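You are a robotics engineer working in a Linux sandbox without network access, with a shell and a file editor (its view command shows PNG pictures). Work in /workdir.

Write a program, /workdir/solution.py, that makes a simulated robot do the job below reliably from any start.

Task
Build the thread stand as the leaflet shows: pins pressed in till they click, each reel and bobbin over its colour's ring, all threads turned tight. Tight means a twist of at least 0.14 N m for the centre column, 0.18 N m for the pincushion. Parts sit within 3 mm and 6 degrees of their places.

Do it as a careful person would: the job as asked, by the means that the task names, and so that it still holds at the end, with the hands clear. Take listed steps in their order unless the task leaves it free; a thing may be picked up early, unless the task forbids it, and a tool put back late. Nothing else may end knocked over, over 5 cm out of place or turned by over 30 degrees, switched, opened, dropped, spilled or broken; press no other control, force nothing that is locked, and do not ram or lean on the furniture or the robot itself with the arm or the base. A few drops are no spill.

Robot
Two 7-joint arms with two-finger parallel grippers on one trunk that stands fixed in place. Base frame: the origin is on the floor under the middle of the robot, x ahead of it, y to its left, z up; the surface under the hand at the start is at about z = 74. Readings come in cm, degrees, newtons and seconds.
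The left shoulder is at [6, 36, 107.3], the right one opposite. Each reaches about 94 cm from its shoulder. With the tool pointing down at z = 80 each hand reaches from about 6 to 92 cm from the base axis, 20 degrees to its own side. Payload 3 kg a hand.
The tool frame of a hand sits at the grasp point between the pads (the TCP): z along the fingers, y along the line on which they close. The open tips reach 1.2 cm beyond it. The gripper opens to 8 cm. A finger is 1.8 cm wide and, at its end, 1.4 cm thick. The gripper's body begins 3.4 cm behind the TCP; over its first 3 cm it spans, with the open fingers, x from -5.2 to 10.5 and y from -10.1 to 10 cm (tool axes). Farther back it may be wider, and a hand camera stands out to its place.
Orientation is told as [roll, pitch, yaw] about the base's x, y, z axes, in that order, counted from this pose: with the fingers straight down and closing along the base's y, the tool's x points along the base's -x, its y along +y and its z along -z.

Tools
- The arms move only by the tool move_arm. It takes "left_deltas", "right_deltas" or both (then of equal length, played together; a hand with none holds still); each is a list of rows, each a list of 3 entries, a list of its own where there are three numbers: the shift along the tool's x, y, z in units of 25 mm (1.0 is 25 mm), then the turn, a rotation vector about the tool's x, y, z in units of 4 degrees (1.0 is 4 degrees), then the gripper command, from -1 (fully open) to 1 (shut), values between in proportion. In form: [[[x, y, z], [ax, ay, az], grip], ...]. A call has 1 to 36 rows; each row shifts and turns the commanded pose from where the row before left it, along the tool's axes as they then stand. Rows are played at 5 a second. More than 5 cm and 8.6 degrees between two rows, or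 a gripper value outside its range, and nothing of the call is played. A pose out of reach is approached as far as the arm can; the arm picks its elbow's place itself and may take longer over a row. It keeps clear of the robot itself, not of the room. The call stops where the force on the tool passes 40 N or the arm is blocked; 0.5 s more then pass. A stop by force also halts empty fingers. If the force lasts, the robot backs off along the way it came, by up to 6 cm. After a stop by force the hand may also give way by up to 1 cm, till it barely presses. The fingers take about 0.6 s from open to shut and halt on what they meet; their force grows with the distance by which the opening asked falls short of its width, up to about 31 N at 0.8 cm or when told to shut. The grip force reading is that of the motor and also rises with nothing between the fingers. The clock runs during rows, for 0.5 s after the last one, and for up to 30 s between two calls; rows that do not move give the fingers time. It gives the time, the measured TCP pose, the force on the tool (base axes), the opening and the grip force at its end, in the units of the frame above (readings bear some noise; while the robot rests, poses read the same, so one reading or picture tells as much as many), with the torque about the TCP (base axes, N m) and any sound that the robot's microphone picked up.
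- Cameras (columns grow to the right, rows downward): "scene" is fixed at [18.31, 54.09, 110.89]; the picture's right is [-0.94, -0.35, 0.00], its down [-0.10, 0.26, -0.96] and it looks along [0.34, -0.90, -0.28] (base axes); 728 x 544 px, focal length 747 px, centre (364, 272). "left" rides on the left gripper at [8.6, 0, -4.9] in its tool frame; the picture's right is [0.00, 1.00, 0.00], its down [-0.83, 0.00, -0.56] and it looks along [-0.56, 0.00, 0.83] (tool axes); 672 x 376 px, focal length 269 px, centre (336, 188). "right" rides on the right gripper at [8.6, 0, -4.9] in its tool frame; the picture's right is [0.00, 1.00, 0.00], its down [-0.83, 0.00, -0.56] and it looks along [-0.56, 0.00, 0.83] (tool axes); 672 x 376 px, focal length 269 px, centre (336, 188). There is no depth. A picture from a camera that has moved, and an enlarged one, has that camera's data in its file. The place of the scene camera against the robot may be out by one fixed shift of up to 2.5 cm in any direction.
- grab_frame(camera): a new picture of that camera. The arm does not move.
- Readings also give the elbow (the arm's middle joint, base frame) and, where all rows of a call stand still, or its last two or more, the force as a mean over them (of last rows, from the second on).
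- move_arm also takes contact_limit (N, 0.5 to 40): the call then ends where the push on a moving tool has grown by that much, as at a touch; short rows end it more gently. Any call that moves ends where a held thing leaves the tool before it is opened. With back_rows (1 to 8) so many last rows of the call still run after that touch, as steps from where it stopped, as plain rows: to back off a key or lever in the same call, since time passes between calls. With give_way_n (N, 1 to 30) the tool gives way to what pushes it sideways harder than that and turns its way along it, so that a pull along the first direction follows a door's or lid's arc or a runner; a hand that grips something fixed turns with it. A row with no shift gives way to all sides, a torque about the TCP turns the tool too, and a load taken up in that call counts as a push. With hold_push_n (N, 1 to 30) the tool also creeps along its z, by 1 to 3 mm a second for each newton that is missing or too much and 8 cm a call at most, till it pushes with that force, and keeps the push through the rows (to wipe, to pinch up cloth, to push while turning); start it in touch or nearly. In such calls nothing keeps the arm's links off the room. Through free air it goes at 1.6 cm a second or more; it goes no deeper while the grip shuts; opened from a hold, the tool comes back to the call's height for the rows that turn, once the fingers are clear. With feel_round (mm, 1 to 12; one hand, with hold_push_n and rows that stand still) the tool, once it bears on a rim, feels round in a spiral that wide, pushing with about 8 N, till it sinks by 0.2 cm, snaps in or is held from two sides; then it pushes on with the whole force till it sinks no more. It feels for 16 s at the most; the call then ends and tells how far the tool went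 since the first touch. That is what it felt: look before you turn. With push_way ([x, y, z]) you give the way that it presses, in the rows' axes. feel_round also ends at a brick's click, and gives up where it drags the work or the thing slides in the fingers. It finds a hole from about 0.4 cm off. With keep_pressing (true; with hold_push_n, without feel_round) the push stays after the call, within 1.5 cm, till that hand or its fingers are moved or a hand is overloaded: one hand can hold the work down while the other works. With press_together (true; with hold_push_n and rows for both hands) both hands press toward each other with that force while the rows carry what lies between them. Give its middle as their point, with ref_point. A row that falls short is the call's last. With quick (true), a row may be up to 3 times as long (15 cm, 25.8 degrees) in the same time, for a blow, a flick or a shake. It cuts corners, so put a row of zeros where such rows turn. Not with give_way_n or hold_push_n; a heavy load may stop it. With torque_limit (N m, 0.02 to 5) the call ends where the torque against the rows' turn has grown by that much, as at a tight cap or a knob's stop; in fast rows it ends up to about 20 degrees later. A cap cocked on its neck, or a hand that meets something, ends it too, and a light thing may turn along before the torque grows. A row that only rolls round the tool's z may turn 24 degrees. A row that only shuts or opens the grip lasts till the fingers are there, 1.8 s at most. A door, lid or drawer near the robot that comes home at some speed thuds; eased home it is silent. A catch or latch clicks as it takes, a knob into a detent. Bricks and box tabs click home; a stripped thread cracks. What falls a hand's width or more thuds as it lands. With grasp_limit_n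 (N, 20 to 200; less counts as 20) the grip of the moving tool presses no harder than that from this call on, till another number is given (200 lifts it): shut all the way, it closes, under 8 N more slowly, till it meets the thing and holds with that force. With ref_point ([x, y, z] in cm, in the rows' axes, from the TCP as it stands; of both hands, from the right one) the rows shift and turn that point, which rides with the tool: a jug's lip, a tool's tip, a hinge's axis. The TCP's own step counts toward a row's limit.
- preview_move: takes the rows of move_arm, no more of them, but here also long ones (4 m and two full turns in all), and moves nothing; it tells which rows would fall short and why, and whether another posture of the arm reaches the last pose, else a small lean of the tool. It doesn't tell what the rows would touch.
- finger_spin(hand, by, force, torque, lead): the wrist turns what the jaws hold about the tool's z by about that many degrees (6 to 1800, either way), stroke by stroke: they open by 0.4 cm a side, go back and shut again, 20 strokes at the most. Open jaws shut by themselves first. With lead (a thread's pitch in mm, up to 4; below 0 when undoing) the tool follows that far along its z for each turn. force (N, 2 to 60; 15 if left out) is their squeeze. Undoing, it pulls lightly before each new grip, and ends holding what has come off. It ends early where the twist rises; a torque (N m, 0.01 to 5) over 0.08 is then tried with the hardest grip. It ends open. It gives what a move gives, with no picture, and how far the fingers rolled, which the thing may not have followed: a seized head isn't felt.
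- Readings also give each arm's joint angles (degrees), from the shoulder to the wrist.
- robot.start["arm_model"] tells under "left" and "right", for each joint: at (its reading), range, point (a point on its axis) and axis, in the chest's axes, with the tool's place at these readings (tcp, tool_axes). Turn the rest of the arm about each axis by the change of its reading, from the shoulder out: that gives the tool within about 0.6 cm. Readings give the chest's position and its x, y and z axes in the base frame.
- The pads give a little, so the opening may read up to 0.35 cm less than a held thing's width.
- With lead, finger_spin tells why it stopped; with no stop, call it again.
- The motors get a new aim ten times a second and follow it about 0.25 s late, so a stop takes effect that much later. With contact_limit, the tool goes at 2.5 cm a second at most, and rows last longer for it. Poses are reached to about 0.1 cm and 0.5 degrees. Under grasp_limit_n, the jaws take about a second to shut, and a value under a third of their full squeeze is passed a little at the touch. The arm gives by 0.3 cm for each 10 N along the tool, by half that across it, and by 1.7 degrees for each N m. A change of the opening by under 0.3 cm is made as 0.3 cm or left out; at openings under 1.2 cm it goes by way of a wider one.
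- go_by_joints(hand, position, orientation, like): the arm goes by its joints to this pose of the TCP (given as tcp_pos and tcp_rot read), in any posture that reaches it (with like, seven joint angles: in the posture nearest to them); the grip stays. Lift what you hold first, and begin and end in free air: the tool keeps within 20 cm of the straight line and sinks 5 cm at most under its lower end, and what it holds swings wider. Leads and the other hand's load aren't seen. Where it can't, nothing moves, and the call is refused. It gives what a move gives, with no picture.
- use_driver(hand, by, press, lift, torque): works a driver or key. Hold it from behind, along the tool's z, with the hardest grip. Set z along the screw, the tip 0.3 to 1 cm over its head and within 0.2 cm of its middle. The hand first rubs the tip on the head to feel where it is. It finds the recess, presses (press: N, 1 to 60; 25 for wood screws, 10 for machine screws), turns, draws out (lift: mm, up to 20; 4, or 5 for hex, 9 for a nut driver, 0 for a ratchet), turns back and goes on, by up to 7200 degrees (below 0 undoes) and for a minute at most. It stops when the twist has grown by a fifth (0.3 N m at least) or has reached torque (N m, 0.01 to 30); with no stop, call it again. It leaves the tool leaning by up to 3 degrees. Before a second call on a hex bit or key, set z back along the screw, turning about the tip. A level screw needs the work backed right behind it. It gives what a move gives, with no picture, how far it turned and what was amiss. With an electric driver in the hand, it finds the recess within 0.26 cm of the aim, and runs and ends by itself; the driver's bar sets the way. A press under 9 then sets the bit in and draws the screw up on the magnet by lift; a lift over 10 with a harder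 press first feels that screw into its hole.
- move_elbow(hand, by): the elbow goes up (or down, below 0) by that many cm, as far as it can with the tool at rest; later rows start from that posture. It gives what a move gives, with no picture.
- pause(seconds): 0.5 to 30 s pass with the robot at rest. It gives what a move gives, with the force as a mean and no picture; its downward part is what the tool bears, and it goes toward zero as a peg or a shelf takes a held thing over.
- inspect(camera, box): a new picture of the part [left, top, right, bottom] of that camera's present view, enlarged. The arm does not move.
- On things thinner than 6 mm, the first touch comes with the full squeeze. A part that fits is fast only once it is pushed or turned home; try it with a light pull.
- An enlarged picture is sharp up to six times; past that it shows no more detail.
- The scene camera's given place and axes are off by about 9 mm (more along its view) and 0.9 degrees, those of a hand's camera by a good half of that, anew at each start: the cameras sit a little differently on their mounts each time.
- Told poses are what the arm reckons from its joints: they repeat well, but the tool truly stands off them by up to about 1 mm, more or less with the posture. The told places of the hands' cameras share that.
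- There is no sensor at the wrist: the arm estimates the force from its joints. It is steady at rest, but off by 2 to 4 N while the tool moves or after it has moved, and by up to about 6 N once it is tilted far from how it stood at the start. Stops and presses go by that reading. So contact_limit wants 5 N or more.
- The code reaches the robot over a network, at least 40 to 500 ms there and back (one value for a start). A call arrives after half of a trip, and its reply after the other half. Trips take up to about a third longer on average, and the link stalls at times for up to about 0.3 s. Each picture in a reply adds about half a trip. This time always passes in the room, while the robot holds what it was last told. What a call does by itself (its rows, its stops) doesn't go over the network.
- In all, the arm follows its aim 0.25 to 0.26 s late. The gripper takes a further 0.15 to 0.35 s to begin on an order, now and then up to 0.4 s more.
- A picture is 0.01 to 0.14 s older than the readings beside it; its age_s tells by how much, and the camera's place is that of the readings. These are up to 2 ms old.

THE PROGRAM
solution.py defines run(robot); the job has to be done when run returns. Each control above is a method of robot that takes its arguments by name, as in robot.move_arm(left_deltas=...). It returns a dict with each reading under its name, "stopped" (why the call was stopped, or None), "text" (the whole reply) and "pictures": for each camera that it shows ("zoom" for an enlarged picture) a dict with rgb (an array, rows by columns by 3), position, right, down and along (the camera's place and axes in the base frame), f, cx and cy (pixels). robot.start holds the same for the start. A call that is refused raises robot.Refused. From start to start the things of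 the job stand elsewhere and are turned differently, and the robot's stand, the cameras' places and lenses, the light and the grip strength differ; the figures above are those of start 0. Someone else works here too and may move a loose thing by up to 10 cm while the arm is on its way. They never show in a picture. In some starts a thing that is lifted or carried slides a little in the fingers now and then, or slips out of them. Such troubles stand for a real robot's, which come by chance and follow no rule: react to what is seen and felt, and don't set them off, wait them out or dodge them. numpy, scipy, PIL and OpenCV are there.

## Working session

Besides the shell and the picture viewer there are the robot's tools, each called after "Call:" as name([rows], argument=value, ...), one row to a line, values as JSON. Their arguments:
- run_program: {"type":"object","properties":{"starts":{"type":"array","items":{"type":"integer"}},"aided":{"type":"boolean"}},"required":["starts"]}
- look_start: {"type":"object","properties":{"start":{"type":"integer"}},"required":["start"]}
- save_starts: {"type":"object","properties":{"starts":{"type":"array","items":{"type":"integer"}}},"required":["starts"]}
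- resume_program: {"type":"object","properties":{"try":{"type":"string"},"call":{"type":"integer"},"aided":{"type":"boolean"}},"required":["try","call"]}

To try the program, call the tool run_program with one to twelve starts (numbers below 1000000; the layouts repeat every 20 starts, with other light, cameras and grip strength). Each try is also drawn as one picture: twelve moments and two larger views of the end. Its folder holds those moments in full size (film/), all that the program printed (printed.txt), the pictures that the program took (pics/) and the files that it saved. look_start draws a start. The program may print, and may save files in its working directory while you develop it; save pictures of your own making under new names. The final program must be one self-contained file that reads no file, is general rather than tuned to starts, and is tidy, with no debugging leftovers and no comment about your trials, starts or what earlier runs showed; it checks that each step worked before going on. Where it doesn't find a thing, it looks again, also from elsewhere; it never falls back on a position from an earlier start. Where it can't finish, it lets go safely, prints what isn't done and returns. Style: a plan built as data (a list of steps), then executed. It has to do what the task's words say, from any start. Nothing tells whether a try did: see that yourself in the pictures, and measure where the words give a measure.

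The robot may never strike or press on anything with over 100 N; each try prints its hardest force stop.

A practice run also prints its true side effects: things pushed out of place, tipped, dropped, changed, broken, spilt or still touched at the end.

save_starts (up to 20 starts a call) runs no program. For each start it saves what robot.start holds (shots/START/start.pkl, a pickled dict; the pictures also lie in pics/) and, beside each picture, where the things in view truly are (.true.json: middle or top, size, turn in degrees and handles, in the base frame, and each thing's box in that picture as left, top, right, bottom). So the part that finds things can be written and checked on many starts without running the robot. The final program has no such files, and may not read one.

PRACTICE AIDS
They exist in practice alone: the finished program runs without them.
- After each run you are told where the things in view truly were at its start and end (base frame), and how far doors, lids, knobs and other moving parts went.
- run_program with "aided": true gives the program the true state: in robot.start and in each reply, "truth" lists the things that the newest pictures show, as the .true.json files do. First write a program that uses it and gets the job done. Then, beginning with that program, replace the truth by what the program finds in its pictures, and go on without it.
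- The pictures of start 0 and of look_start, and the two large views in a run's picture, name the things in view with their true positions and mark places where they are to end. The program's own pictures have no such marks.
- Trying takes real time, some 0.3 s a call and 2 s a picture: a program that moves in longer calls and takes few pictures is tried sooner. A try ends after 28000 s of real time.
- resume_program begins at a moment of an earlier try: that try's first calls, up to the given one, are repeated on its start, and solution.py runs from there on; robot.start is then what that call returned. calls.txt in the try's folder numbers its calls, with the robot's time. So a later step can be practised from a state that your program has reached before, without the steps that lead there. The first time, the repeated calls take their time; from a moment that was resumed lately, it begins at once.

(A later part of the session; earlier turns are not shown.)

```bash
cd /workdir && cat src/30_arm.py src/50_planner.py
```

```text
# ---------------------------------------------------------------- the arms

DOWN = turn("y", 180)
CAMERA = Pose((8.6, 0, -4.93), turn("y", -34.2) @ turn("z", 90))
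UPPER_ARM, FOREARM, ELBOW_OFFSET, WRIST_OFFSET, HAND_LENGTH = 31.6, 38.4, 8.25, 8.8, 20.7

# The hand in the tool's axes, as ranges of x, |y| and z. A finger's y counts from its pad.
FINGER = [((-0.9, 0.9), (0, 1.4), (-0.7, 1.2)), ((-1, 1), (0.2, 2.1), (-2, -0.7)), ((-1, 1), (0.5, 2.7), (-3.4, -2))]
BODY = [((-2.2, 2.2), (-10.3, 10.3), (-5, -3.3)), ((-2.8, 2.8), (-10.4, 10.4), (-10, -5)),
        ((-5.6, 0), (-1.8, 1.8), (-8.4, -4.2)), ((7.1, 11.4), (-1.6, 1.6), (-8.1, -4.4)), ((0, 9), (-1.2, 1.2), (-13, -6)),
        ((-6, 6), (-9.8, 9.8), (-17, -9.8)), ((-7, 7), (-7, 7), (-28, -17))]
PLENTY, FOREARM_ROOM = 2.5, 8.5
EMPTY = 0.06
THREAD_PITCH = 1.25  # mm


def finger_boxes(opening):
    return [(x, np.add(y, opening / 2), z) for x, y, z in FINGER]


def fingers_at(tool, opening):
    skin = np.vstack([lattice(*(spread(low + 0.15, high - 0.15, 0.4) for low, high in box)) for box in finger_boxes(opening)])
    return Thing("fingers", Solid(np.vstack([skin, skin * [1, -1, 1]]), 0.45), tool)


def hand_frame(yaw, tilt):
    """Fingers down, turned by yaw; a tilt above zero swings the camera up over the fingers."""
    return turn("z", yaw) @ DOWN @ turn("y", tilt)


def upright(tools):
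    return tools.axis[..., 2] < -0.9995


def yaw_of(tool):
    return bearing(tool.frame[..., 1]) - 90


def lowest(tools, boxes):
    corners = np.array([corner for box in boxes for corner in product(*box)])
    return tools.height + (tools.frame[..., 2, :] @ np.vstack([corners, corners * [1, -1, 1]]).T).min(-1)


def hand_room(tools, opening, cloud, load=None):
    """How far the hand and its load stay from the table and from the cloud's points, at each tool pose."""
    room = np.minimum(lowest(tools, BODY) - TABLE, PLENTY)
    room[lowest(tools, finger_boxes(opening)) < TABLE + 0.1] = 0
    boxes = np.float32(finger_boxes(opening) + BODY)
    for index in np.flatnonzero(room > 0):
        local = np.float32((cloud - tools.origin[index]) @ tools.frame[index])
        near = local[(np.abs(local - np.float32([2.5, 0, -10])) < np.float32([13, 13.5, 22])).all(1)]
        x, y, z = near[:, 0], np.abs(near[:, 1]), near[:, 2]
        for (x0, x1), (y0, y1), (z0, z1) in boxes:
            gaps = np.maximum(np.maximum(np.maximum(x0 - x, x - x1), np.maximum(y0 - y, y - y1)), np.maximum(z0 - z, z - z1))
            room[index] = gaps.min(initial=room[index])
        if load:
            inside = (local - load.pose.origin) @ load.pose.frame - load.shape.middle
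            gaps = np.maximum(length(inside[:, :2]) - load.shape.radius, np.abs(inside[:, 2]) - load.shape.height / 2)
            room[index] = min(gaps.min(initial=room[index]), tools[index].at(load.skin)[:, 2].min() - TABLE)
    return room


def way(start, end, stride, swing=0):
    """Poses from start to end, a stride apart at most; the tool swings about the vertical on the way."""
    swing = wrapped(yaw_of(end) - yaw_of(start), swing)
    shift, rest = end.origin - start.origin, spin_of(start.frame.T @ turn("z", -swing) @ end.frame)
    count = int(max(length(shift), (abs(swing) + length(rest)) / 2.6) / stride) + 1
    shares = np.arange(1, count + 1)[:, None] / count
    return Pose(start.origin + shares * shift, turn("z", shares[:, 0] * swing) @ start.frame @ spin(shares * rest))


def apart(first, second):
    """The distance and the angle between two poses."""
    return length(first.origin - second.origin), length(spin_of(first.frame.swapaxes(-1, -2) @ second.frame))


class Arm:
    """One arm with its gripper and camera. Its aim is the pose that was last commanded."""

    def __init__(self, robot, side):
        self.robot, self.side = robot, side
        model = robot.start["arm_model"][side]
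        self.shoulder = np.add(robot.start["chest position"], model["point"][0])
        self.limits = np.array([(-150, 150), (-90, 90), (-90, 90), (37, 167), (-125, 125), (14, 165),
                                np.add(model["range"][6], (12, -12))])
        self.home = Pose((38, 1.4 * self.shoulder[1], 108), DOWN)
        lens = robot.start["pictures"][side]
        self.focal, self.view = lens["f"], 2 * np.array([lens["cx"], lens["cy"]])
        self.mount, self.balance = np.zeros(6), np.ones(3)
        self.opening, self.load = 8.0, None
        self.read(robot.start)
        self.aim, self.lens = self.pose, self.pose.inverse().at(lens["position"])

    def read(self, reply):
        frame = Rotation.from_euler("xyz", reply[f"{self.side}_tcp_rot"], degrees=True).as_matrix() @ DOWN
        self.pose, self.width = Pose(reply[f"{self.side}_tcp_pos"], frame), reply[f"{self.side}_grip_width"]
        self.elbow_swing = abs(reply[f"{self.side}_joint angles"][2])

    def call(self, control, **arguments):
        try:
            reply = getattr(self.robot, control)(**arguments)
        except self.robot.Refused as refusal:
            self.aim = self.pose
            raise Trouble(f"the {self.side} arm refuses: {refusal}") from refusal
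        self.read(reply)
        distance, angle = apart(self.pose, self.aim)
        if reply["stopped"] or control not in ("move_arm", "pause") or "hold_push_n" in arguments or distance > 0.25 or angle > 1.2:
            self.aim = self.pose
        if self.load and (self.width < EMPTY or "left the tool" in (reply["stopped"] or "")):
            raise Slipped(self.unload())
        return reply

    def posture(self, tools):
        """The joint angles that reach each pose with the elbow up, and points along the forearm."""
        flange, approach = tools.at((0, 0, -HAND_LENGTH)) - self.shoulder, tools.axis
        upper, lower = np.hypot(UPPER_ARM, ELBOW_OFFSET), np.hypot(FOREARM, ELBOW_OFFSET)
        upper_skew, lower_skew = np.arctan2(ELBOW_OFFSET, UPPER_ARM), np.arctan2(ELBOW_OFFSET, FOREARM)
        forearm = outward = unit(flange * LEVEL)
        for _ in range(10):
            guide = np.where(upright(tools)[..., None], outward, forearm)
            sideways = unit(guide - dot(guide, approach)[..., None] * approach)
            wrist = flange - WRIST_OFFSET * sideways
            bend = np.arccos(np.clip((dot(wrist, wrist) - upper ** 2 - lower ** 2) / (2 * upper * lower), -1, 1))
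            lean = (np.radians(angle_between(wrist, UP)) - upper_skew
                    - np.arctan2(lower * np.sin(bend), upper + lower * np.cos(bend)))
            elbow = bend + upper_skew + lower_skew
            forearm = unit(wrist * LEVEL) * np.sin(lean + elbow)[..., None] + UP * np.cos(lean + elbow)[..., None]
        hinge = np.cross(sideways, approach)
        joints = [bearing(wrist), np.degrees(lean), 0 * lean, np.degrees(elbow),
                  angle_about(forearm, np.cross(UP, unit(wrist * LEVEL)), hinge), angle_about(hinge, forearm, approach),
                  wrapped(angle_about(approach, hinge, tools.frame[..., 1]), self.limits[6].mean())]
        return np.stack(joints, -1), np.stack([self.shoulder + wrist - back * forearm for back in (0, 8, 16)], -2)

    def ease(self, tools, cloud):
        """By how many degrees the joints keep inside their limits; below zero if the forearm meets something."""
        joints, forearm = self.posture(tools)
        joints[..., 5] += 30 * upright(tools)  # An upright hand passes the straight wrist without a flip.
        margin = np.minimum(joints - self.limits[:, 0], self.limits[:, 1] - joints).min(-1)
        tall = cKDTree(cloud[cloud[:, 2] > forearm[..., 2].min(initial=np.inf) - FOREARM_ROOM], balanced_tree=False)
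        gaps = np.minimum(tall.query(forearm, distance_upper_bound=10)[0], forearm[..., 2] - TABLE)
        return np.where(gaps.min(-1) > FOREARM_ROOM, margin, -90)

    def play(self, poses, openings=None, **options):
        """Commands the poses, a row each; gives the last reply."""
        grips = 1 - np.broadcast_to(self.opening if openings is None else openings, len(poses)) / 4
        for first in range(0, len(poses), 36):
            rows = []
            for index in range(first, min(first + 36, len(poses))):
                step, self.aim = self.aim.inverse() @ poses[index], poses[index]
                rows.append([(step.origin / 2.5).tolist(), (spin_of(step.frame) / 4).tolist(), float(grips[index])])
            self.opening = 4 * (1 - rows[-1][2])
            reply = self.call("move_arm", **{f"{self.side}_deltas": rows}, **options)
            if reply["stopped"] or apart(self.pose, poses[index])[0] > 1.5:
                break
        return reply

    def held(self):
        """The load at its pose in the room."""
        return self.load.posed(self.pose @ self.load.pose)

    def unload(self):
        part, self.load = self.held(), None
        return part

    def rest(self, rows, **options):
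        return self.play(joined([self.aim] * rows), **options)

    def grip(self, opening):
        self.opening = opening
        self.rest(3)

    def glide(self, goal, stride=0.6, **options):
        """A short straight move that ends at rest."""
        return self.play(joined([way(self.aim, goal, stride), goal, goal]), **options)

    def rise(self, height):
        if self.aim.height < height:
            self.glide(self.aim.raised(height - self.aim.height), 2)

    def dip(self, goal):
        """Comes to the goal from a little above and beside it, so that the joints' friction always acts alike."""
        above = goal.shifted(0.5 * UP + 0.15 * unit(np.cross(UP, goal.origin - self.shoulder)))
        self.play(joined([way(self.aim, above, 0.6), above, goal, goal, goal]))

    def settle(self, goal, tolerance, point=(0, 0, 0)):
        """Takes out the miss between a point of the tool and its place at the goal."""
        for _ in range(3):
            miss = goal.at(point) - self.pose.at(point)
            if length(miss * [1, 1, 0.4]) < tolerance:
                break
            self.dip(self.aim.shifted(0.75 * miss))

    def sweep(self, start, end, stride):
        """A way on which the wrist goes round the shoulder, so that the joints stay between their values at its ends."""
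        ends = joined([start, end])
        joints, wrists = self.posture(ends)[0], ends.at((0, 0, -HAND_LENGTH)) - self.shoulder
        poses = joined([start, way(start, end, stride / 8, np.diff(joints[:, 0] - joints[:, 6])[0])])
        radii, bearings = (np.linspace(*values, len(poses)) for values in (length(wrists * LEVEL), bearing(wrists)))
        wrists = self.shoulder + radii[:, None] * turn("z", bearings)[..., 0]
        poses = poses.shifted((wrists - poses.at((0, 0, -HAND_LENGTH))) * LEVEL)
        distances, angles = apart(poses[:-1], poses[1:])
        progress = np.cumsum(np.maximum(distances, angles / 2.6))
        marks = spread(0, progress[-1], stride)[1:-1]
        return joined([poses[1 + np.searchsorted(progress, marks)], end])

    def crossings(self, start, end, stride):
        """A sweep from start to end, and then one for which the hand is first set upright."""
        yield self.sweep(start, end, stride)
        first, second = (Pose(pose.origin - HAND_LENGTH * pose.axis * LEVEL, hand_frame(yaw_of(pose), 0)) for pose in (start, end))
        yield joined(self.sweep(*leg, stride) for leg in ((start, first), (first, second), (second, end)))

    def route(self, goal, cloud, opening):
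        """The lowest clear way up, across and down to the goal, as these three legs."""
        slack = min(0, self.ease(self.aim, cloud)) - 6
        for height in min(self.aim.height, goal.height) + np.arange(0, 32, 1.2):
            start, end = (pose.raised(max(0, height - pose.height)) for pose in (self.aim, goal))
            for across in self.crossings(start, end, 1.5):
                poses = joined([start, across])
                if (self.ease(poses, cloud).min() > slack and np.abs(np.diff(self.posture(poses)[0], axis=0)).max() < 40
                        and all(hand_room(poses, width, cloud, self.load).min() > 0.9 for width in {opening, self.opening})):
                    return way(self.aim, start, 1.2), across[(len(across) - 1) % 2::2], way(end, goal, 1.2)
        raise Trouble(f"the {self.side} arm finds no clear way")

    def travel(self, goal, cloud, opening=None):
        """Goes to the goal; the fingers change to the new opening once they are clear."""
        opening = self.opening if opening is None else opening
        for _ in range(2):
            up, across, down = self.route(goal, cloud, opening)
            poses = joined([up, up[-1], across, across[-1], down, goal, goal, goal])
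            reply = self.play(poses, np.where(np.arange(len(poses)) <= len(up), self.opening, opening))
            if reply["stopped"]:
                self.glide(self.aim.raised(2))
                raise Trouble(f"the {self.side} arm was stopped: {reply['stopped']}")
            if self.elbow_swing > 40:
                self.call("move_elbow", hand=self.side, by=30)
            distance, angle = apart(self.pose, goal)
            if distance < 0.5 and angle < 2.5 and self.elbow_swing < 75:
                return
            self.untangle()
        raise Trouble(f"the {self.side} arm falls short of its goal")

    def untangle(self):
        """Brings the joints back into the posture that the plans count on, high over the bench."""
        self.rise(100)
        outward = unit((self.aim.origin - self.shoulder) * LEVEL)
        goal = Pose(self.shoulder + 48 * outward, hand_frame(bearing(outward), 0))
        self.call("go_by_joints", hand=self.side, position=goal.origin.tolist(),
                  orientation=[0, 0, float(bearing(outward))], like=self.posture(goal)[0].tolist())

    def screw(self, degrees, torque):
        """Turns what is between the fingers, following the thread; gives how far, and whether it met that torque."""
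        rolled = 0
        for _ in range(int(np.ceil(abs(degrees) / 720))):
            reply = self.call("finger_spin", hand=self.side, by=float(np.copysign(720, degrees)), force=20, torque=torque,
                              lead=float(np.copysign(THREAD_PITCH, degrees)))
            rolled, self.opening = rolled + abs(reply["fingers rolled"]), self.width
            if reply["stopped"]:
                return rolled, "torque" in reply["stopped"]
        return rolled, False

    def picture(self, points=None):
        """A picture of the whole view, or enlarged round these points."""
        if points is None:
            shot = self.robot.grab_frame(camera=self.side)["pictures"][self.side]
        else:
            local = (self.pose @ CAMERA).inverse().at(points)
            pixels = self.view / 2 + self.focal * local[:, :2] / np.maximum(local[:, 2:], 2)
            size = self.view * np.clip(((np.ptp(pixels, axis=0) + 40) / self.view).max(), 0.25, 1)
            corner = np.clip((pixels.min(0) + pixels.max(0) - size) / 2, 0, self.view - size)
            box = [int(value) for value in (*corner, *(corner + size))]
            shot = self.robot.inspect(camera=self.side, box=box)["pictures"]["zoom"]
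        return Picture(dict(shot, position=self.pose.at(self.lens)), self.mount, self.balance, fingers_at(self.pose, self.width))


# ---------------------------------------------------------------- choosing grips

# Where the TCP goes on a part's axis when it stands, where it may go when it lies, how far above and
# how far beside the axis, the opening that clears the part, and the range of widths that tell it is
# held. The endwise grip is one whose jaws close along the axis of the lying part.
Grip = namedtuple("Grip", "top sides rises offsets opening widths endwise", defaults=[None])
Hold = namedtuple("Hold", "costs slant tools load grip")

# Where a part is to go: its pose there, how far above that it meets its pin or hole, the gaps that it
# may drop, the most that the hand may slant against it, and how far past the mouth it is surely in.
Goal = namedtuple("Goal", "pose lead gaps steepest bite", defaults=[180, 0.35])
Transfer = namedtuple("Transfer", "cost arm part goal pick grip")
Shove = namedtuple("Shove", "cost arm part start end")

SLANTS = [0] + [sign * size for size in (12, 22, 32, 45, 55, 65, 78, 90, 105, 120, 135) for sign in (1, -1)]
AZIMUTHS = Pose(frame=turn("z", np.arange(0, 360, 10)))
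HOVER = 4.0


def roll_of(tools):
    return np.abs(angle_between(tools.frame[..., 1], UP) - 90)


def too_slanted(load, goal):
    return angle_between(load.pose.axis, -UP) > goal.steepest + 3


def cost_of(move):
    return move.cost if move else np.inf


def least_cost(picks):
    return min((pick.costs.min() for pick in picks), default=np.inf)


def holds(part, grip):
    """The ways to hold the part: how awkward, the hand's slant to its axis, the tool poses, and its pose in the tool."""
    pose, lean = part.pose, angle_between(part.pose.axis, UP)
    ends = [Pose(pose.origin, turn("z", bearing(pose.axis)) @ turn("y", lean))]
    if part.shape.reversible and lean > 45:
        ends = ends[:int(lean < 135)] + [ends[0] @ Pose(part.shape.height * UP, turn("x", 180))]
    if 20 < lean < 160:
        styles = list(product(ends, [grip], enumerate(grip.sides), grip.rises, SLANTS, [0]))
        if pinch := grip.endwise:
            styles += product(ends[:1], [pinch], enumerate(pinch.sides, 5), pinch.rises, [90], [90, -90])
    else:
        height = grip.top if standing(ends[0]) else part.shape.height - grip.top
        styles = product(ends, [grip], [(0, height)], [0], SLANTS, [0])
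    floor = max(part.skin[:, 2].min(), TABLE)
    for end, jaws, (rank, height), rise, slant, twist in styles:
        for offset in jaws.offsets:
            tools = end @ AZIMUTHS @ Pose((0, offset, height), hand_frame(0, slant) @ turn("z", twist))
            level = tools[np.argmin(roll_of(tools) + tools.axis[:, 2])]
            level = level.raised(max(rise, floor + 0.17 - lowest(level, finger_boxes(jaws.opening))))
            load = level.inverse() @ end
            tools = end @ AZIMUTHS @ load.inverse()
            tools = tools[(roll_of(tools) < 27) & (tools.axis[:, 2] < -0.6)]
            if len(tools) and hand_room(level[None], jaws.opening, part.skin)[0] > 0.1:
                yield Hold(0.3 * rank + rise ** 2 + abs(offset) - abs(jaws.offsets[0]), slant, tools, load, jaws)


def pushers(part, way):
    """The poses of the shut fingers just behind the part, from which they can push it this way."""
    skin = part.skin
    for yaw, tilt, tips in product(bearing(way) + np.arange(0, 360, 90), (0, 25, -25, 45), (TABLE + 0.3, TABLE + DECK + 0.3)):
        tool = Pose(part.centre, hand_frame(yaw, tilt))
        tools = tool.raised(tips - lowest(tool, finger_boxes(0))).shifted(-np.outer(spread(1, 9, 0.25), way))
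        if skin[:, 2].min() < tips + 1 and tips < part.centre[2] + 0.8 * part.shape.radius:
            yield tools[np.flatnonzero(hand_room(tools, 0, skin) < 0.3).max(initial=0) + 1:][:1]


class Planner:
    """Chooses the arm, the slant and the turn of the hand for moving a part. It shuns poses that have failed."""

    def __init__(self, bench, arms, grips):
        self.bench, self.arms, self.grips, self.shunned = bench, arms, grips, []

    def costs(self, tools, opening, cloud, rise, target):
        """For each arm and tool pose, what speaks against coming down to it from that rise with the target in sight."""
        cloud = cloud[cloud[:, 2] > lowest(tools, finger_boxes(opening) + BODY).min(initial=np.inf) - 0.1]
        distances = length(cloud - target)
        room, near = np.full(len(tools), PLENTY), cloud[distances < 36]
        for height in spread(0, rise, 2):
            clear = np.flatnonzero(room > 0.2)
            room[clear] = np.minimum(room[clear], hand_room(tools[clear].raised(height), opening, near))
            if not (room > 0.2).any():
                return np.full((len(self.arms), len(tools)), np.inf)
        ease = np.array([arm.ease(tools.raised(np.array([[0], [rise]])), cloud).min(0) for arm in self.arms])
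        rays = target + unit(tools.raised(rise).at(CAMERA.origin) - target)[:, None] * np.arange(2.5, 12, 0.5)[:, None]
        blind = cKDTree(cloud[distances < 13]).query(rays, distance_upper_bound=1)[0].min(1) < 0.8
        costs = 1.5 / (0.2 + np.maximum(room, 0)) + 8 / (5 + np.clip(ease, 0, 45)) + 1.2 * blind + roll_of(tools) / 12
        for pose in self.shunned:
            distance, angle = apart(tools, pose)
            costs = costs + 2 * ((distance < 2) & (angle < 25))
        return np.where((room > 0.2) & (ease > 0), costs, np.inf)

    def placings(self, load, goal, grip, cloud):
        """The ways to put the load at the goal: tool poses, their gaps, and their cost for each arm."""
        tools = goal.pose @ AZIMUTHS @ load.inverse()
        tools = tools[(roll_of(tools) < 5) & (tools.axis[:, 2] < -0.25)]
        target = goal.pose.origin + goal.lead * UP
        costs = [self.costs(tools.raised(gap), grip.opening, cloud, goal.lead + 1.2 - gap, target) + 2 * gap for gap in goal.gaps]
        return joined(tools.raised(gap) for gap in goal.gaps), np.repeat(goal.gaps, len(tools)), np.hstack(costs)

    def placing(self, arm, goal, grip):
        """The best tool pose and gap for putting the arm's load at the goal, or None."""
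        places, gaps, costs = self.placings(arm.load.pose, goal, grip, self.bench.cloud())
        costs = costs[self.arms.index(arm)] + np.abs(wrapped(yaw_of(arm.aim) - yaw_of(places))) / 500
        if costs.min(initial=np.inf) < np.inf and not too_slanted(arm.load, goal):
            return places[costs.argmin()], gaps[costs.argmin()]

    def picks(self, part, grip, *ignored):
        """The feasible holds on the part, each with its cost for each arm and tool pose."""
        cloud, idle = self.bench.cloud(part.name, *ignored), 6 * np.arange(len(self.arms))[:, None]
        picks = [hold._replace(costs=hold.costs + idle + self.costs(hold.tools, hold.grip.opening, cloud, HOVER, part.centre))
                 for hold in holds(part, grip)]
        return [pick for pick in picks if pick.costs.min() < np.inf]

    def transfer(self, part, grip, goal, picks=None):
        """The best way to move the part to the goal in one grip, or None."""
        cloud, best = self.bench.cloud(part.name), None
        ideal = 90 if not standing(goal.pose) else 0 if standing(part.pose) else 45
        picks = self.picks(part, grip) if picks is None else picks
        picks = [pick._replace(costs=pick.costs + abs(abs(pick.slant) - ideal) / 20 + (pick.slant != ideal == 0))
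                 for pick in picks if abs(pick.slant) <= goal.steepest]
        for pick_costs, _, tools, load, jaws in sorted(picks, key=lambda pick: pick.costs.min()):
            if pick_costs.min() + 0.8 > cost_of(best):
                break
            places, _, place_costs = self.placings(load, goal, jaws, cloud)
            swings = np.abs(wrapped(yaw_of(tools)[:, None] - yaw_of(places))) / 500
            total = pick_costs[:, :, None] + place_costs[:, None, :] + swings
            if total.min(initial=np.inf) < cost_of(best):
                arm, pick, _ = np.unravel_index(total.argmin(), total.shape)
                best = Transfer(total.min(), self.arms[arm], part.posed(tools[pick] @ load), goal, tools[pick], jaws)
        return best

    def stops(self, part):
        """Goals at which the part can be put down on its way: those where it stands, and those where it lies."""
        spots, cloud = self.bench.free_spots(part), cKDTree(self.bench.cloud(part.name)[:, :2])
        if part.shape is PIN:
            uprights = [Goal(hole, PIN_FOOT, (0.1,)) for hole in self.bench.free_holes()]
        else:
            uprights = [Goal(Pose(spot), 0, (0, 0.25)) for spot in spots]
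        beds = [resting(part.shape, spot[None, :2], turn("z", heading) @ turn("y", 90), TABLE)[0]
                for spot in spots for heading in (0, 50, -50, 100) if not standing(part.pose)]
        return uprights, [Goal(bed, 0, (0.1, 0.5)) for bed in beds if cloud.query(bed.at(part.shape.skin)[:, :2])[0].min() > 1.5]

    def relay(self, part, grip, onward):
        """The transfer to the best stop on the way, or None; onward tells the cost of going on with the part standing there."""
        picks, (uprights, beds) = self.picks(part, grip), self.stops(part)
        best, best_cost, patience = None, np.inf, 6
        for stop in uprights + beds:
            first, there = self.transfer(part, grip, stop, picks), part.posed(stop.pose)
            if cost_of(first) + 2 < best_cost:
                if standing(stop.pose):
                    cost = first.cost + onward(there)
                else:
                    again = self.picks(there, grip)
                    cost = first.cost + 3 + min(cost_of(self.transfer(there, grip, upright, again)) for upright in uprights[:3])
                best, best_cost = (first, cost) if cost < best_cost else (best, best_cost)
            patience -= best is not None
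            if best_cost < 6.5 or patience < 0:
                break
        return best

    def onward(self, grip, goal):
        return lambda part: cost_of(self.transfer(part, grip, goal))

    def shove(self, part, grip, *ignored):
        """The push with the shut fingers that best takes the part to where it can be gripped, or None."""
        cloud, best = self.bench.cloud(part.name, *ignored), None
        relief, work_area = Relief(cloud, part.centre, 7, 0.25), cKDTree(self.bench.work_area)
        landing = relief.landing((0.8 * part.shape.skin - 0.8 * part.shape.middle) @ part.pose.frame.T)
        headings = bearing(part.pose.axis) + np.arange(0, 360, 90 if abs(part.pose.axis[2]) < 0.95 else 30)
        for way, distance in product(turn("z", headings)[..., 0], (3, 6)):
            steps = np.outer(spread(0, distance, 0.75), way)
            heights = landing[tuple(np.round(steps[:, :2] / relief.cell + relief.count // 2).astype(int).T)]
            there = part.posed(part.pose.shifted(steps[-1]))
            inside, outside = work_area.query([part.centre[:2], there.centre[:2]])[0]
            if heights[1:].max() > part.centre[2] + 0.1 or outside > max(inside, 4) or not (starts := list(pushers(part, way))):
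                continue
            starts = joined(starts)
            costs = np.max([self.costs(starts.shifted(step), 0, cloud, HOVER, part.centre) for step in steps[::2]], 0)
            if costs.min(initial=np.inf) < cost_of(best):
                arm, start = np.unravel_index(costs.argmin(), costs.shape)
                cost = costs.min() + least_cost(self.picks(there, grip, *ignored)) + distance / 3
                if cost < cost_of(best):
                    best = Shove(cost, self.arms[arm], there, starts[start], starts[start].shifted(steps[-1]))
        return best

    def moves(self, part, goal):
        """Moves that take the part to its goal or nearer to it, or else make room to grip it; the plainest first."""
        grip = self.grips[part.name]
        neighbours = sorted((thing for thing in self.bench.loose() if thing.name in self.grips and thing is not part),
                            key=lambda thing: length(thing.centre - part.centre))[:3]

        def make_room(neighbour):
            return self.relay(neighbour, self.grips[neighbour.name], lambda there: max(0, 18 - length(there.centre - part.centre)))

        yield self.transfer(part, grip, goal)
        yield self.relay(part, grip, self.onward(grip, goal))
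        yield from (make_room(neighbour) for neighbour in neighbours if self.picks(part, grip, neighbour.name))
        yield self.shove(part, grip)
        yield from (make_room(neighbour) for neighbour in neighbours if length(neighbour.centre - part.centre) < part.shape.size + 7)

    def next_move(self, part, goal):
        return next(filter(None, self.moves(part, goal)), None)

    def viewpoint(self, arm, target, distance, yaw, tilt):
        """The free pose, nearest to the one wished for, from which the arm's camera looks at the target."""
        changes = lattice([0, 4, 8, 14, 22], np.arange(-180, 180, 20), [0, -10, 10, -20, 20, -35, -50])
        changes = changes[np.argsort(np.abs(changes) @ [1 / 4, 1 / 25, 1 / 10], kind="stable")]
        hands = Pose(frame=hand_frame(yaw + changes[:, 1], tilt + changes[:, 2]))
        cameras = hands @ CAMERA
        tools = hands.shifted(target - (distance + changes[:, :1]) * cameras.axis - cameras.origin)
        cloud = self.bench.cloud()
        for index in np.flatnonzero((arm.ease(tools, cloud) > 6) & (tools.height > TABLE + 10) & (cameras.axis[:, 2] < -0.45)):
            if hand_room(tools[index:index + 1], arm.opening, cloud, arm.load)[0] > 2:
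                return tools[index]
        raise Trouble(f"the {arm.side} arm finds no place to look from")
```

```bash
cd /workdir && cat src/60_job.py
```

```text
# ---------------------------------------------------------------- the job

# A part, how it is gripped, its seat on the base (place and height), the height at which it meets
# its pin, stud or hole, how it is finished there, and for a thread the torque in N m.
Step = namedtuple("Step", "part shape grip place height entry finish torque", defaults=[None])

COLUMN_GRIP = Grip(8.0, (5.8, 4.3, 2.8), (0, 0.6), (0,), 4.4, (1.9, 3.5))
PIN_GRIP = Grip(6.6, (4.5, 3.0, 6.0, 6.9), (0, 0.6, 0.95), (0,), 1.8, (EMPTY, 0.8),
                Grip(None, (1.15,), (1.6,), (0, 0.5, -0.5), 1.3, (EMPTY, 0.5)))
REEL_GRIP = Grip(3.8, (3.2, 2.1), (0, 0.6), (0,), 4.4, (2.6, 3.5), Grip(None, (2.1,), (0.3, 1.3), (0,), 5.4, (3.7, 4.5)))
BOBBIN_GRIP = Grip(1.4, (1.2, 0.6), (0, 0.6), (0,), 3.3, (1.6, 2.4), Grip(None, (0.6,), (0.4, 1.1), (0,), 2.3, (0.7, 1.4)))
THIMBLE_GRIP = Grip(2.4, (1.9, 1.2), (0, 0.6), (0,), 2.9, (1.0, 2.0), Grip(None, (1.1,), (0.5,), (0,), 3.3, (1.7, 2.5)))
DISH_GRIP = Grip(2.05, (2.05,), (0, 0.6), (4.6, -4.6), 2.2, (EMPTY, 0.8))
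CUSHION_GRIP = Grip(2.9, (2.9,), (0, 0.6), (0,), 5.4, (2.4, 4.5))
PIN_TIP, COLUMN_TIP = DECK - PIN_FOOT + PIN.height, DECK + COLUMN.height

PLAN = [
    Step("centre column", COLUMN, COLUMN_GRIP, CENTRE, DECK, DECK + STUD.height, "screw", 0.25),
    *[Step(f"pin for the {colour} ring", PIN, PIN_GRIP, place, DECK - PIN_FOOT, DECK, "click") for colour, place in RINGS.items()],
    *[Step(f"{colour} reel", reel_shape(colour), REEL_GRIP, place, 2.5, PIN_TIP, "rest") for colour, place in RINGS.items()],
    *[Step(f"{colour} bobbin", bobbin_shape(colour), BOBBIN_GRIP, place, 6.7, PIN_TIP, "rest") for colour, place in RINGS.items()],
    Step("thimble", THIMBLE, THIMBLE_GRIP, PEG_PLACE, DECK, DECK + PEG.height, "rest"),
    Step("button dish", DISH, DISH_GRIP, CENTRE, 10.7, COLUMN_TIP, "rest"),
    Step("pincushion", CUSHION, CUSHION_GRIP, CENTRE, 11.2, COLUMN_TIP, "screw", 0.3),
]

# The gaps, the steepest slant and the bite of the goal, for each way of finishing.
FINISHES = {"rest": ((0.1, 0.5, 0.9), 65, 0.8), "click": ((0,), 12, 0.35), "screw": ((0,), 0, 0.35)}
# Looks over the bench before anything is known, as TCP place, yaw and tilt.
FIRST_LOOKS = [((41, -36, 107), 0, 0), ((41, -4, 107), 0, 0), ((48, -22, 107), 0, 15), ((44, -48, 107), 25, -5),
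               ((46, -12, 107), -30, 0), ((46, -30, 112), -15, 5)]
# Closer looks, as a place on the table seen from the rack, distance and tilt.
CLOSER_LOOKS = [((-11, y), 27, 30) for y in (5, -18, -41)] + [((7, y), 30, 15) for y in (-41, -18, 5)]
# Looks for a thing that has left its place, as distance, yaw and tilt; each group adds to those before it.
SEARCH_LOOKS = [((22, -35, 20), (22, 35, 20), (22, 100, 10)), ((22, -100, 10),), ((28, 0, 5),)]
CHECK_LOOKS = ((14, 45, 20), (14, -45, 20))
# The stand is looked over after these steps: before the dish hides a part of it, and at the end.
REVIEW_AFTER, REVIEW_LOOKS = ("thimble", "pincushion"), ((26, -70, -10), (26, 0, -10), (26, 70, -10))
# Steps aside, along and across the hand, with which a part that stops at the mouth feels for its way in.
HOPS = np.array(sorted(lattice(spread(-0.8, 0.8, 0.05), spread(-0.5, 0.5, 0.05), [0]), key=lambda hop: length(hop * [0.65, 1, 0])))
ATTEMPTS = 16


class Job:
    """Carries out the steps, checking each one."""

    def __init__(self, robot):
        self.arms = [Arm(robot, "right"), Arm(robot, "left")]
        self.arm, self.grip, self.site = self.arms[0], None, None
        self.bench = Bench([Thing(step.part, step.shape) for step in PLAN])
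        self.planner = Planner(self.bench, self.arms[:1], {step.part: step.grip for step in PLAN})

    def use(self, arm):
        """Makes this arm the working one, with the other out of its way."""
        for other in self.arms:
            if other is not arm and apart(other.pose, other.home)[0] > 5:
                other.travel(other.home, self.bench.cloud())
        self.arm = arm

    # ------------------------------------------------------------ looking

    def look(self, points=None):
        picture = self.arm.picture(points)
        self.bench.cover([picture], *([self.arm.held()] if self.arm.load else []))
        return picture

    def look_at(self, target, distance, yaw, tilt, points=None):
        self.arm.travel(self.planner.viewpoint(self.arm, target, distance, yaw, tilt), self.bench.cloud())
        return self.look(points)

    def looks_round(self, target, views, points=None, back=0):
        """Pictures of the target from these distances, yaws and tilts; the yaw counts from the arm's own heading."""
        heading = bearing(target - self.arm.shoulder)
        return [self.look_at(target, distance + back, heading + yaw, tilt, points) for distance, yaw, tilt in views]

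    def closer_looks(self, yaw=0):
        return [self.look_at(self.site.at((*place, 0)), distance, yaw, tilt) for place, distance, tilt in CLOSER_LOOKS]

    def balance_colours(self, pictures):
        self.arm.balance = colour_balance(self.bench["base"], pictures)
        for picture in pictures:
            picture.rebalance(self.arm.balance)

    def calibrate_camera(self, earlier=()):
        """Finds the mount error and the colour cast of the working arm's camera."""
        base = self.bench["base"]
        pictures = [*earlier, *self.looks_round(base.centre, ((20, -75, -5), (27, 0, 15), (20, 75, -5)), base.skin)]
        self.bench.cover(pictures)
        showing = [picture for picture in pictures if picture.shows(base.skin, "base").mean() > 0.5]
        mount, base = calibrate(base, showing)
        if judge(base, showing).edges < 0.6:
            raise Trouble("the base's rings don't match from one picture to the next")
        self.arm.mount = mount
        self.bench.put(base)
        self.balance_colours(pictures)
        for picture in pictures:
            picture.remount(mount)
        return pictures

    def find_fittings(self):
        """Finds the base, the rack and the leaflet, from as many places as that takes; gives the pictures."""
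        bench, pictures = self.bench, []
        for place, yaw, tilt in FIRST_LOOKS:
            self.arm.travel(Pose(place, hand_frame(yaw, tilt)), bench.cloud(), 0)
            pictures.append(self.look())
            if len(pictures) > 1 and bench.seek("base", pictures, np.array([58, -22]), 36):
                self.balance_colours(pictures)
                if (bench.seek("rack", pictures, bench["base"].centre, 40)
                        and bench.seek("leaflet", pictures, bench["rack"].pose.at((25, -22, 0)), 22, LIKELY)):
                    return pictures
        raise Trouble("the base, the rack and the leaflet are not all in sight")

    def survey(self):
        """Finds everything on the bench with the right arm's camera, which it calibrates on the way."""
        bench = self.bench
        for arm in self.arms:
            arm.rise(106)
        for step in PLAN:
            bench.forget(step.part)
        self.use(self.arms[0])
        pictures = self.find_fittings()
        self.site = bench["rack"].pose
        bench.put(bench["next job"].posed(self.site))
        pictures = self.calibrate_camera(pictures + self.closer_looks())
        bench.refit("leaflet", pictures, 2)
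        if not bench.refit("rack", pictures, 2):
            raise Trouble("the rack is not where it first seemed to be")
        for step, hole in zip((step for step in PLAN if step.shape is PIN), RACK_HOLES):
            bench.mount(step.part, "rack", Pose((*hole, RACK_TOP - PIN_FOOT)))
        self.seek_everywhere(pictures)
        bench.mark_work_area()
        return True

    def enlist_left_arm(self):
        self.use(self.arms[1])
        self.calibrate_camera()
        self.planner.arms = self.arms
        return True

    def lost(self):
        return [name for name in self.bench.lost() if not self.arm.load or name != self.arm.load.name]

    def seek_everywhere(self, pictures):
        for name in sorted(self.lost(), key=lambda name: -self.bench[name].shape.size):
            self.bench.seek(name, pictures, self.site.at((0, -18, 0)), 44)

    def seek_near(self, name):
        """Looks for a thing round its last place, from more and more sides; each find is checked from close by."""
        arm, bench, pictures = self.arm, self.bench, []
        target, size = np.append(bench.last_seen[name][:2], TABLE), bench[name].shape.size
        arm.rise(TABLE + 18 + size)
        arm.grip(0)
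        for views in SEARCH_LOOKS:
            pictures += self.looks_round(target, views, back=size)
            if bench.seek(name, pictures, target, 15, LIKELY):
                pictures += (close := self.looks_round(bench[name].centre, CHECK_LOOKS, bench[name].skin, size))
                if not bench.refit(name, close):
                    bench.forget(name)
                elif merit(judge(bench[name], close)) > FOUND:
                    return
        if bench[name].pose is None:
            bench.last_seen[name] = target

    def find_lost(self, *needed):
        """Looks for all things whose places are not known; the needed ones and the base have to turn up."""
        bench = self.bench
        for name in self.lost():
            if name in bench.last_seen:
                self.seek_near(name)
        for yaw in (35, -35):
            if self.lost() and not self.arm.load:
                self.use(self.arms[0])
                self.seek_everywhere(self.closer_looks(yaw))
        for name in ("base", *needed):
            if bench[name].pose is None:
                raise Trouble(f"the {name} is nowhere in sight")

    def doubt(self, names, reason):
        """Forgets where these things are, so that they are looked for before the next try."""
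        for name in names:
            self.bench.forget(name)
        return Trouble(reason)

    # ------------------------------------------------------------ handling

    def pick(self, transfer):
        self.use(transfer.arm)
        arm, bench, name, tool = self.arm, self.bench, transfer.part.name, transfer.pick
        grip = self.grip = transfer.grip
        arm.travel(tool.raised(HOVER), bench.cloud(), grip.opening)
        picture = self.look()
        carrier = bench.riders.pop(name, [None])[0]
        bench.put(transfer.part)
        gone = bench.missing(picture) if bench.refit(name, [picture]) else [name]
        if name in gone and carrier == "rack" and not bench.refit("rack", [picture]):
            gone.append("rack")
        if gone:
            raise self.doubt(gone, f"not in the expected place: {', '.join(gone)}")
        part = bench[name]
        tool = part.pose @ transfer.part.pose.inverse() @ tool
        if apart(part.pose, transfer.part.pose)[1] > 12 or hand_room(tool[None], grip.opening, bench.cloud(name))[0] < 0.1:
            raise Trouble(f"the {name} lies otherwise than the grip was planned for")
        arm.glide(tool.raised(HOVER))
        arm.glide(tool, contact_limit=10)
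        if apart(arm.pose, tool)[0] > 0.4:
            self.planner.shunned.append(tool)
            raise Trouble(f"the fingers don't get down to the {name}")
        arm.settle(tool, 0.09)
        arm.grip(0)
        if not grip.widths[0] < arm.width < grip.widths[1]:
            arm.grip(grip.opening)
            self.planner.shunned.append(tool)
            raise self.doubt([name], f"the fingers missed the {name}")
        held = arm.pose.inverse() @ part.pose
        arm.load = part.posed(held.shifted((0, (tool.inverse() @ part.pose).origin[1] - held.origin[1], 0)))
        bench.forget(name)

    def shove(self, move):
        """Pushes a part out of a tight place; it has to be looked for afterwards."""
        self.use(move.arm)
        arm, bench = self.arm, self.bench
        arm.travel(move.start.raised(HOVER), bench.cloud(), 0)
        self.planner.shunned.append(move.start)
        if not arm.glide(move.start, contact_limit=10)["stopped"]:
            arm.glide(move.end, 0.3, contact_limit=10)
            bench.put(move.part)
        arm.glide(arm.aim.raised(HOVER))
        bench.forget(move.part.name)

    def tool_for(self, pose):
        """The tool pose, turned as little as can be, that brings the load's foot and axis to this pose."""
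        held = self.arm.held().pose
        rotation = spin(unit(np.cross(held.axis, pose.axis)) * angle_between(held.axis, pose.axis))
        return self.arm.pose.turned(rotation, held.origin).shifted(pose.origin - held.origin)

    def measure_load(self, picture):
        """Corrects the load's pose in the fingers; tells whether it has slid there."""
        held, freedom = self.arm.held(), ways((0.1, 0.1, 0))
        near = Pose(np.insert(around(np.zeros(3), 0.2, 0.07), 2, 0, 1)) @ held.pose
        far = [Pose(np.insert(around(np.zeros(3), 0.45, 0.15), 2, drop, 1)) @ held.pose for drop in spread(-1.8, 0.9, 0.15)]
        steady, steady_score = search(held, [near], [picture], 0.12, freedom, 1)
        moved, moved_score = search(held, far, [picture], 0.2, freedom, 2)
        slid = moved_score > max(steady_score + 0.12, LIKELY)
        if slid or steady_score > GONE:
            self.arm.load = held.posed(self.arm.pose.inverse() @ (moved if slid else steady).pose)
        return slid

    def take_depth(self, goal):
        """The load touches down beside the goal's mouth: that tells its depth along the camera's line of sight."""
        arm = self.arm
        error, sight = self.above(goal) - goal.lead + 0.05, arm.load.centre - CAMERA.origin
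        if 0.1 < abs(error) < 1.8:
            arm.load = arm.load.posed(arm.load.pose.shifted(-error * sight / (arm.pose.frame @ sight)[2]))
        arm.glide(arm.aim.raised(1.2))

    def line_up(self, goal):
        """Brings the load over its goal, seeing both in one picture; gives the goal as it is seen now."""
        arm, bench = self.arm, self.bench
        on_base, mounted = bench["base"].pose.inverse() @ goal.pose, bench.over_deck(goal.pose.origin)
        for _ in range(4):
            picture = self.look(np.vstack([arm.held().skin, goal.pose.at(circle(3, goal.lead, 8))]))
            slid = self.measure_load(picture)
            if mounted:
                if not bench.track_stand(picture):
                    raise self.doubt(["base"], "the base is not where it was")
                goal = goal._replace(pose=bench["base"].pose @ on_base)
            tool = self.tool_for(goal.pose.raised(goal.lead + 1.2))
            if slid and goal.lead:
                arm.glide(tool.raised(1).shifted(0.75 * tool.frame[:, 1]))
                arm.glide(arm.aim.raised(-3.4), 0.2, contact_limit=7)
                self.take_depth(goal)
            elif length((tool.origin - arm.pose.origin) * LEVEL) < 0.35 and apart(tool, arm.pose)[1] < 3:
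                break
            arm.glide(self.tool_for(goal.pose.raised(goal.lead + 1.2)))
        return goal

    def above(self, goal):
        """How far the load's foot is above its goal."""
        return self.arm.held().pose.height - goal.pose.height

    def lower(self, goal, gap):
        """Lowers the load till it touches something or is that gap above its goal; tells whether it is past the mouth."""
        self.arm.glide(self.arm.aim.raised(gap - self.above(goal)), 0.2, contact_limit=7)
        return self.above(goal) < max(goal.lead - goal.bite, gap + 0.25)

    def aim_load(self, goal, misses):
        """Brings the load's foot just over the spot nearest to the goal's mouth that is not among the misses."""
        arm, foot = self.arm, self.arm.load.pose.origin
        hops = HOPS @ turn("z", yaw_of(arm.aim)).T
        for miss in misses:
            hops = hops[length((goal.pose.origin + hops - miss.at(foot)) * LEVEL) > 0.14]
        tool = self.tool_for(goal.pose.shifted(hops[0]).raised(goal.lead + 0.4))
        arm.dip(tool)
        arm.settle(tool, 0.05, foot)

    def engage(self, goal, gap):
        """Gets the load onto its pin or into its hole, by sight and then by feel; gives the goal as it was last seen."""
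        arm, misses = self.arm, []
        for touches in (1, 6, 8):
            goal = self.line_up(goal)
            for _ in range(touches):
                self.aim_load(goal, misses)
                if self.lower(goal, gap):
                    return goal
                misses.append(arm.pose)
            self.take_depth(goal)
        raise Trouble(f"the {arm.load.name} doesn't go in")

    def let_go(self, pose=None):
        """Opens the fingers; the load is then taken to be at this pose, or else where it was held."""
        part = self.arm.unload()
        self.bench.put(part if pose is None else part.posed(pose))
        self.arm.grip(self.grip.opening)

    def stand(self, goal):
        """Leaves the load standing at the goal, as far down as it went."""
        self.let_go(goal.pose.raised(self.above(goal) * self.bench.over_deck(goal.pose.origin)))

    def carry(self, goal, place, gap):
        """Takes the load to just over its goal."""
        self.arm.travel(place.raised(goal.lead + 1.2 - gap), self.bench.cloud())

    def set_down(self, *wished):
        """Puts the load down on the way, at the goal wished for or else wherever there is room."""
        arm = self.arm
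        name = arm.load.name
        for goal in chain(wished, *self.planner.stops(arm.held())):
            if placing := self.planner.placing(arm, goal, self.grip):
                break
        else:
            raise Trouble(f"there is no place to put the {name} down")
        place, gap = placing
        self.carry(goal, place, gap)
        if standing(goal.pose):
            self.stand(self.engage(goal, gap - 0.1))
        else:
            arm.glide(place, 0.2, contact_limit=7)
            self.let_go()

    # ------------------------------------------------------------ finishing

    def seat(self, step):
        return Goal(self.bench["base"].pose @ Pose((*step.place, step.height)), step.entry - step.height, *FINISHES[step.finish])

    def looks_seated(self, step, pictures):
        """Whether the pictures show the step's part on its seat."""
        part = self.bench[step.part].posed(self.seat(step).pose)
        seen = fit(part, pictures, ways((0.05, 0.05, 0.3)), (0.3, 0.15, 0.06))
        return merit(judge(seen, pictures)) > (LIKELY if step.shape is PIN else SURE) and length(seen.centre - part.centre) < 0.3

    def leave(self, step, goal):
        """Lets go of the part, and looks whether it stays on its seat."""
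        arm, bench = self.arm, self.bench
        self.let_go(goal.pose)
        arm.glide(arm.aim.raised(3.5), 1)
        picture = self.look(np.vstack([bench[step.part].skin, goal.pose.at(circle(3, 0, 8))]))
        bench.track_stand(picture)
        if not self.looks_seated(step, [picture]):
            raise self.doubt([step.part], f"the {step.part} is not seen on its seat")

    def rest(self, step, goal, gap):
        for _ in range(2):
            if self.above(goal) > gap + 0.25:
                self.lower(goal, gap)
        self.leave(step, goal)

    def click(self, step, goal, gap):
        """Presses the pin in till it is heard to click, or else is both felt and seen to be home."""
        if any("snap" in self.arm.rest(8, hold_push_n=force)["text"] for force in (20, 25, 30)):
            self.let_go()
        elif self.above(goal) < 0.2:
            self.leave(step, goal)
        else:
            raise Trouble(f"the {step.part} doesn't click")

    def screw(self, step, goal, gap):
        """Turns the part till it is tight; a thread that binds before the part can be down is undone again."""
        arm, due = self.arm, 3600 * self.above(goal) / THREAD_PITCH
        self.bench.put(arm.unload())
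        rolled, tight = arm.screw(max(due, 0) + 1000, step.torque)
        early = tight and rolled < due - 700
        if early:
            arm.screw(-rolled - 180, 1.5 * step.torque)
        arm.grip(step.grip.opening)
        if early or not tight:
            raise self.doubt([step.part], f"the {step.part} doesn't run home on its thread")

    # ------------------------------------------------------------ the steps

    def bring_out(self, step):
        """Moves the step's part, if need be, out of a place where the growing stand would wall it in."""
        if self.arm.load:
            self.set_down()
        self.find_lost()
        part, later = self.bench[step.part], Planner(self.bench.copy(), self.planner.arms, self.planner.grips)
        if part not in self.bench.loose():
            return True
        for earlier in PLAN[:PLAN.index(step)]:
            later.bench.mount(earlier.part, "base", Pose((*earlier.place, earlier.height)))
        cost_now, cost_later = (least_cost(planner.picks(part, step.grip)) for planner in (self.planner, later))
        if cost_later > max(cost_now + 1, 3):
            if transfer := self.planner.relay(part, step.grip, later.onward(step.grip, self.seat(step))):
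                self.pick(transfer)
                self.set_down(transfer.goal)
        return True

    def fetch(self, step):
        """Picks the step's part up; tells whether that grip takes it to its seat, or else puts it down on the way."""
        goal = self.seat(step)
        move = self.planner.next_move(self.bench[step.part], goal)
        if not move:
            raise self.doubt([step.part], f"no grip on the {step.part} leads to its place")
        if isinstance(move, Shove):
            self.shove(move)
            return False
        self.pick(move)
        if move.goal is not goal:
            self.set_down(move.goal)
        return move.goal is goal

    def deliver(self, step):
        """Fits the load to the step's seat; tells whether it could, or else puts it down to grip it anew."""
        arm, goal = self.arm, self.seat(step)
        placing = arm.load.name == step.part and self.planner.placing(arm, goal, self.grip)
        if not placing:
            self.set_down()
            return False
        place, gap = placing
        self.carry(goal, place, gap)
        goal = self.engage(goal, gap)
        if step.finish != "rest" and length(arm.load.pose.origin * LEVEL) > 0.3:
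            self.stand(goal)
            return False
        getattr(self, step.finish)(step, goal, gap)
        return True

    def finish_in_place(self, step):
        """Finishes a part that is found on its seat's pin or stud, or in its hole; tells whether it is such a one."""
        part, goal = self.bench[step.part], self.seat(step)
        offset = part.pose.origin - goal.pose.origin
        if not standing(part.pose) or length(offset * LEVEL) > 0.4 or offset[2] > (0.3 if step.finish == "rest" else goal.lead):
            return False
        if step.finish != "rest":
            if not (transfer := self.planner.transfer(part, step.grip, goal._replace(steepest=0))):
                raise self.doubt([step.part], f"there is no room to grip the {step.part}")
            self.pick(transfer)
            getattr(self, step.finish)(step, goal, 0)
        return True

    def fit_part(self, step):
        """Moves the step's part to its seat, or one stop nearer to it; tells whether it is seated."""
        if self.arm.load:
            self.find_lost()
            seated = self.deliver(step)
        else:
            self.find_lost(step.part)
            seated = self.finish_in_place(step) or self.fetch(step) and self.deliver(step)
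        if seated:
            self.bench.mount(step.part, "base", Pose((*step.place, step.height)))
            if step.finish != "rest" or step.shape is DISH:
                self.bench.fixed.add(step.part)
        return seated

    def review(self, to_do):
        """Looks round the stand; the steps whose parts no longer rest on their seats are to be done again."""
        bench, done = self.bench, [step for step in PLAN if step not in to_do]
        pictures = self.looks_round(bench["base"].centre + 5 * UP, REVIEW_LOOKS, np.vstack([bench[step.part].skin for step in done]))
        for step in reversed(done):
            showing = [picture for picture in pictures if judge(bench[step.part], [picture]).shown > 0.5]
            if step.part not in bench.fixed and showing and not self.looks_seated(step, showing):
                print(self.doubt([step.part], f"the {step.part} is no longer on its seat"))
                to_do.insert(0, step)
        return True

    def withdraw(self):
        """Puts down whatever is still held, and takes the hands clear."""
        if self.arm.load and not self.persist(lambda: self.set_down() or True, attempts=3) and self.arm.load:
            self.arm.glide(self.arm.aim.raised(TABLE - self.arm.held().skin[:, 2].min()), 0.3, contact_limit=7)
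            self.let_go()
        self.arm.rise(TABLE + 30)
        self.arm.travel(self.arm.home, self.bench.cloud())
        return True

    def persist(self, action, *arguments, attempts=ATTEMPTS):
        """Repeats the action till it tells that it has worked; tells whether it ever did."""
        for _ in range(attempts):
            try:
                if action(*arguments):
                    return True
            except Slipped as slip:
                print(slip)
                self.bench.last_seen[slip.part.name] = slip.part.centre
                self.arm.grip(self.arm.width + 1)
            except (Trouble, ValueError) as trouble:
                print(trouble)
        return False

    def work_off(self, to_do):
        """Does the steps in their order, up to the first that can't be done."""
        reviews = set(REVIEW_AFTER)
        while to_do and self.persist(self.fit_part, to_do[0]):
            if (done := to_do.pop(0).part) in reviews:
                reviews.remove(done)
                self.persist(self.review, to_do, attempts=2)


def run(robot):
    job, to_do = Job(robot), list(PLAN)
    if job.persist(job.survey, attempts=4):
        job.persist(job.enlist_left_arm, attempts=2)
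        for step in PLAN:
            job.persist(job.bring_out, step, attempts=4)
        job.work_off(to_do)
    job.persist(job.withdraw, attempts=2)
    print("Not done: " + ", ".join(step.part for step in to_do) if to_do else "The thread stand is built.")
```

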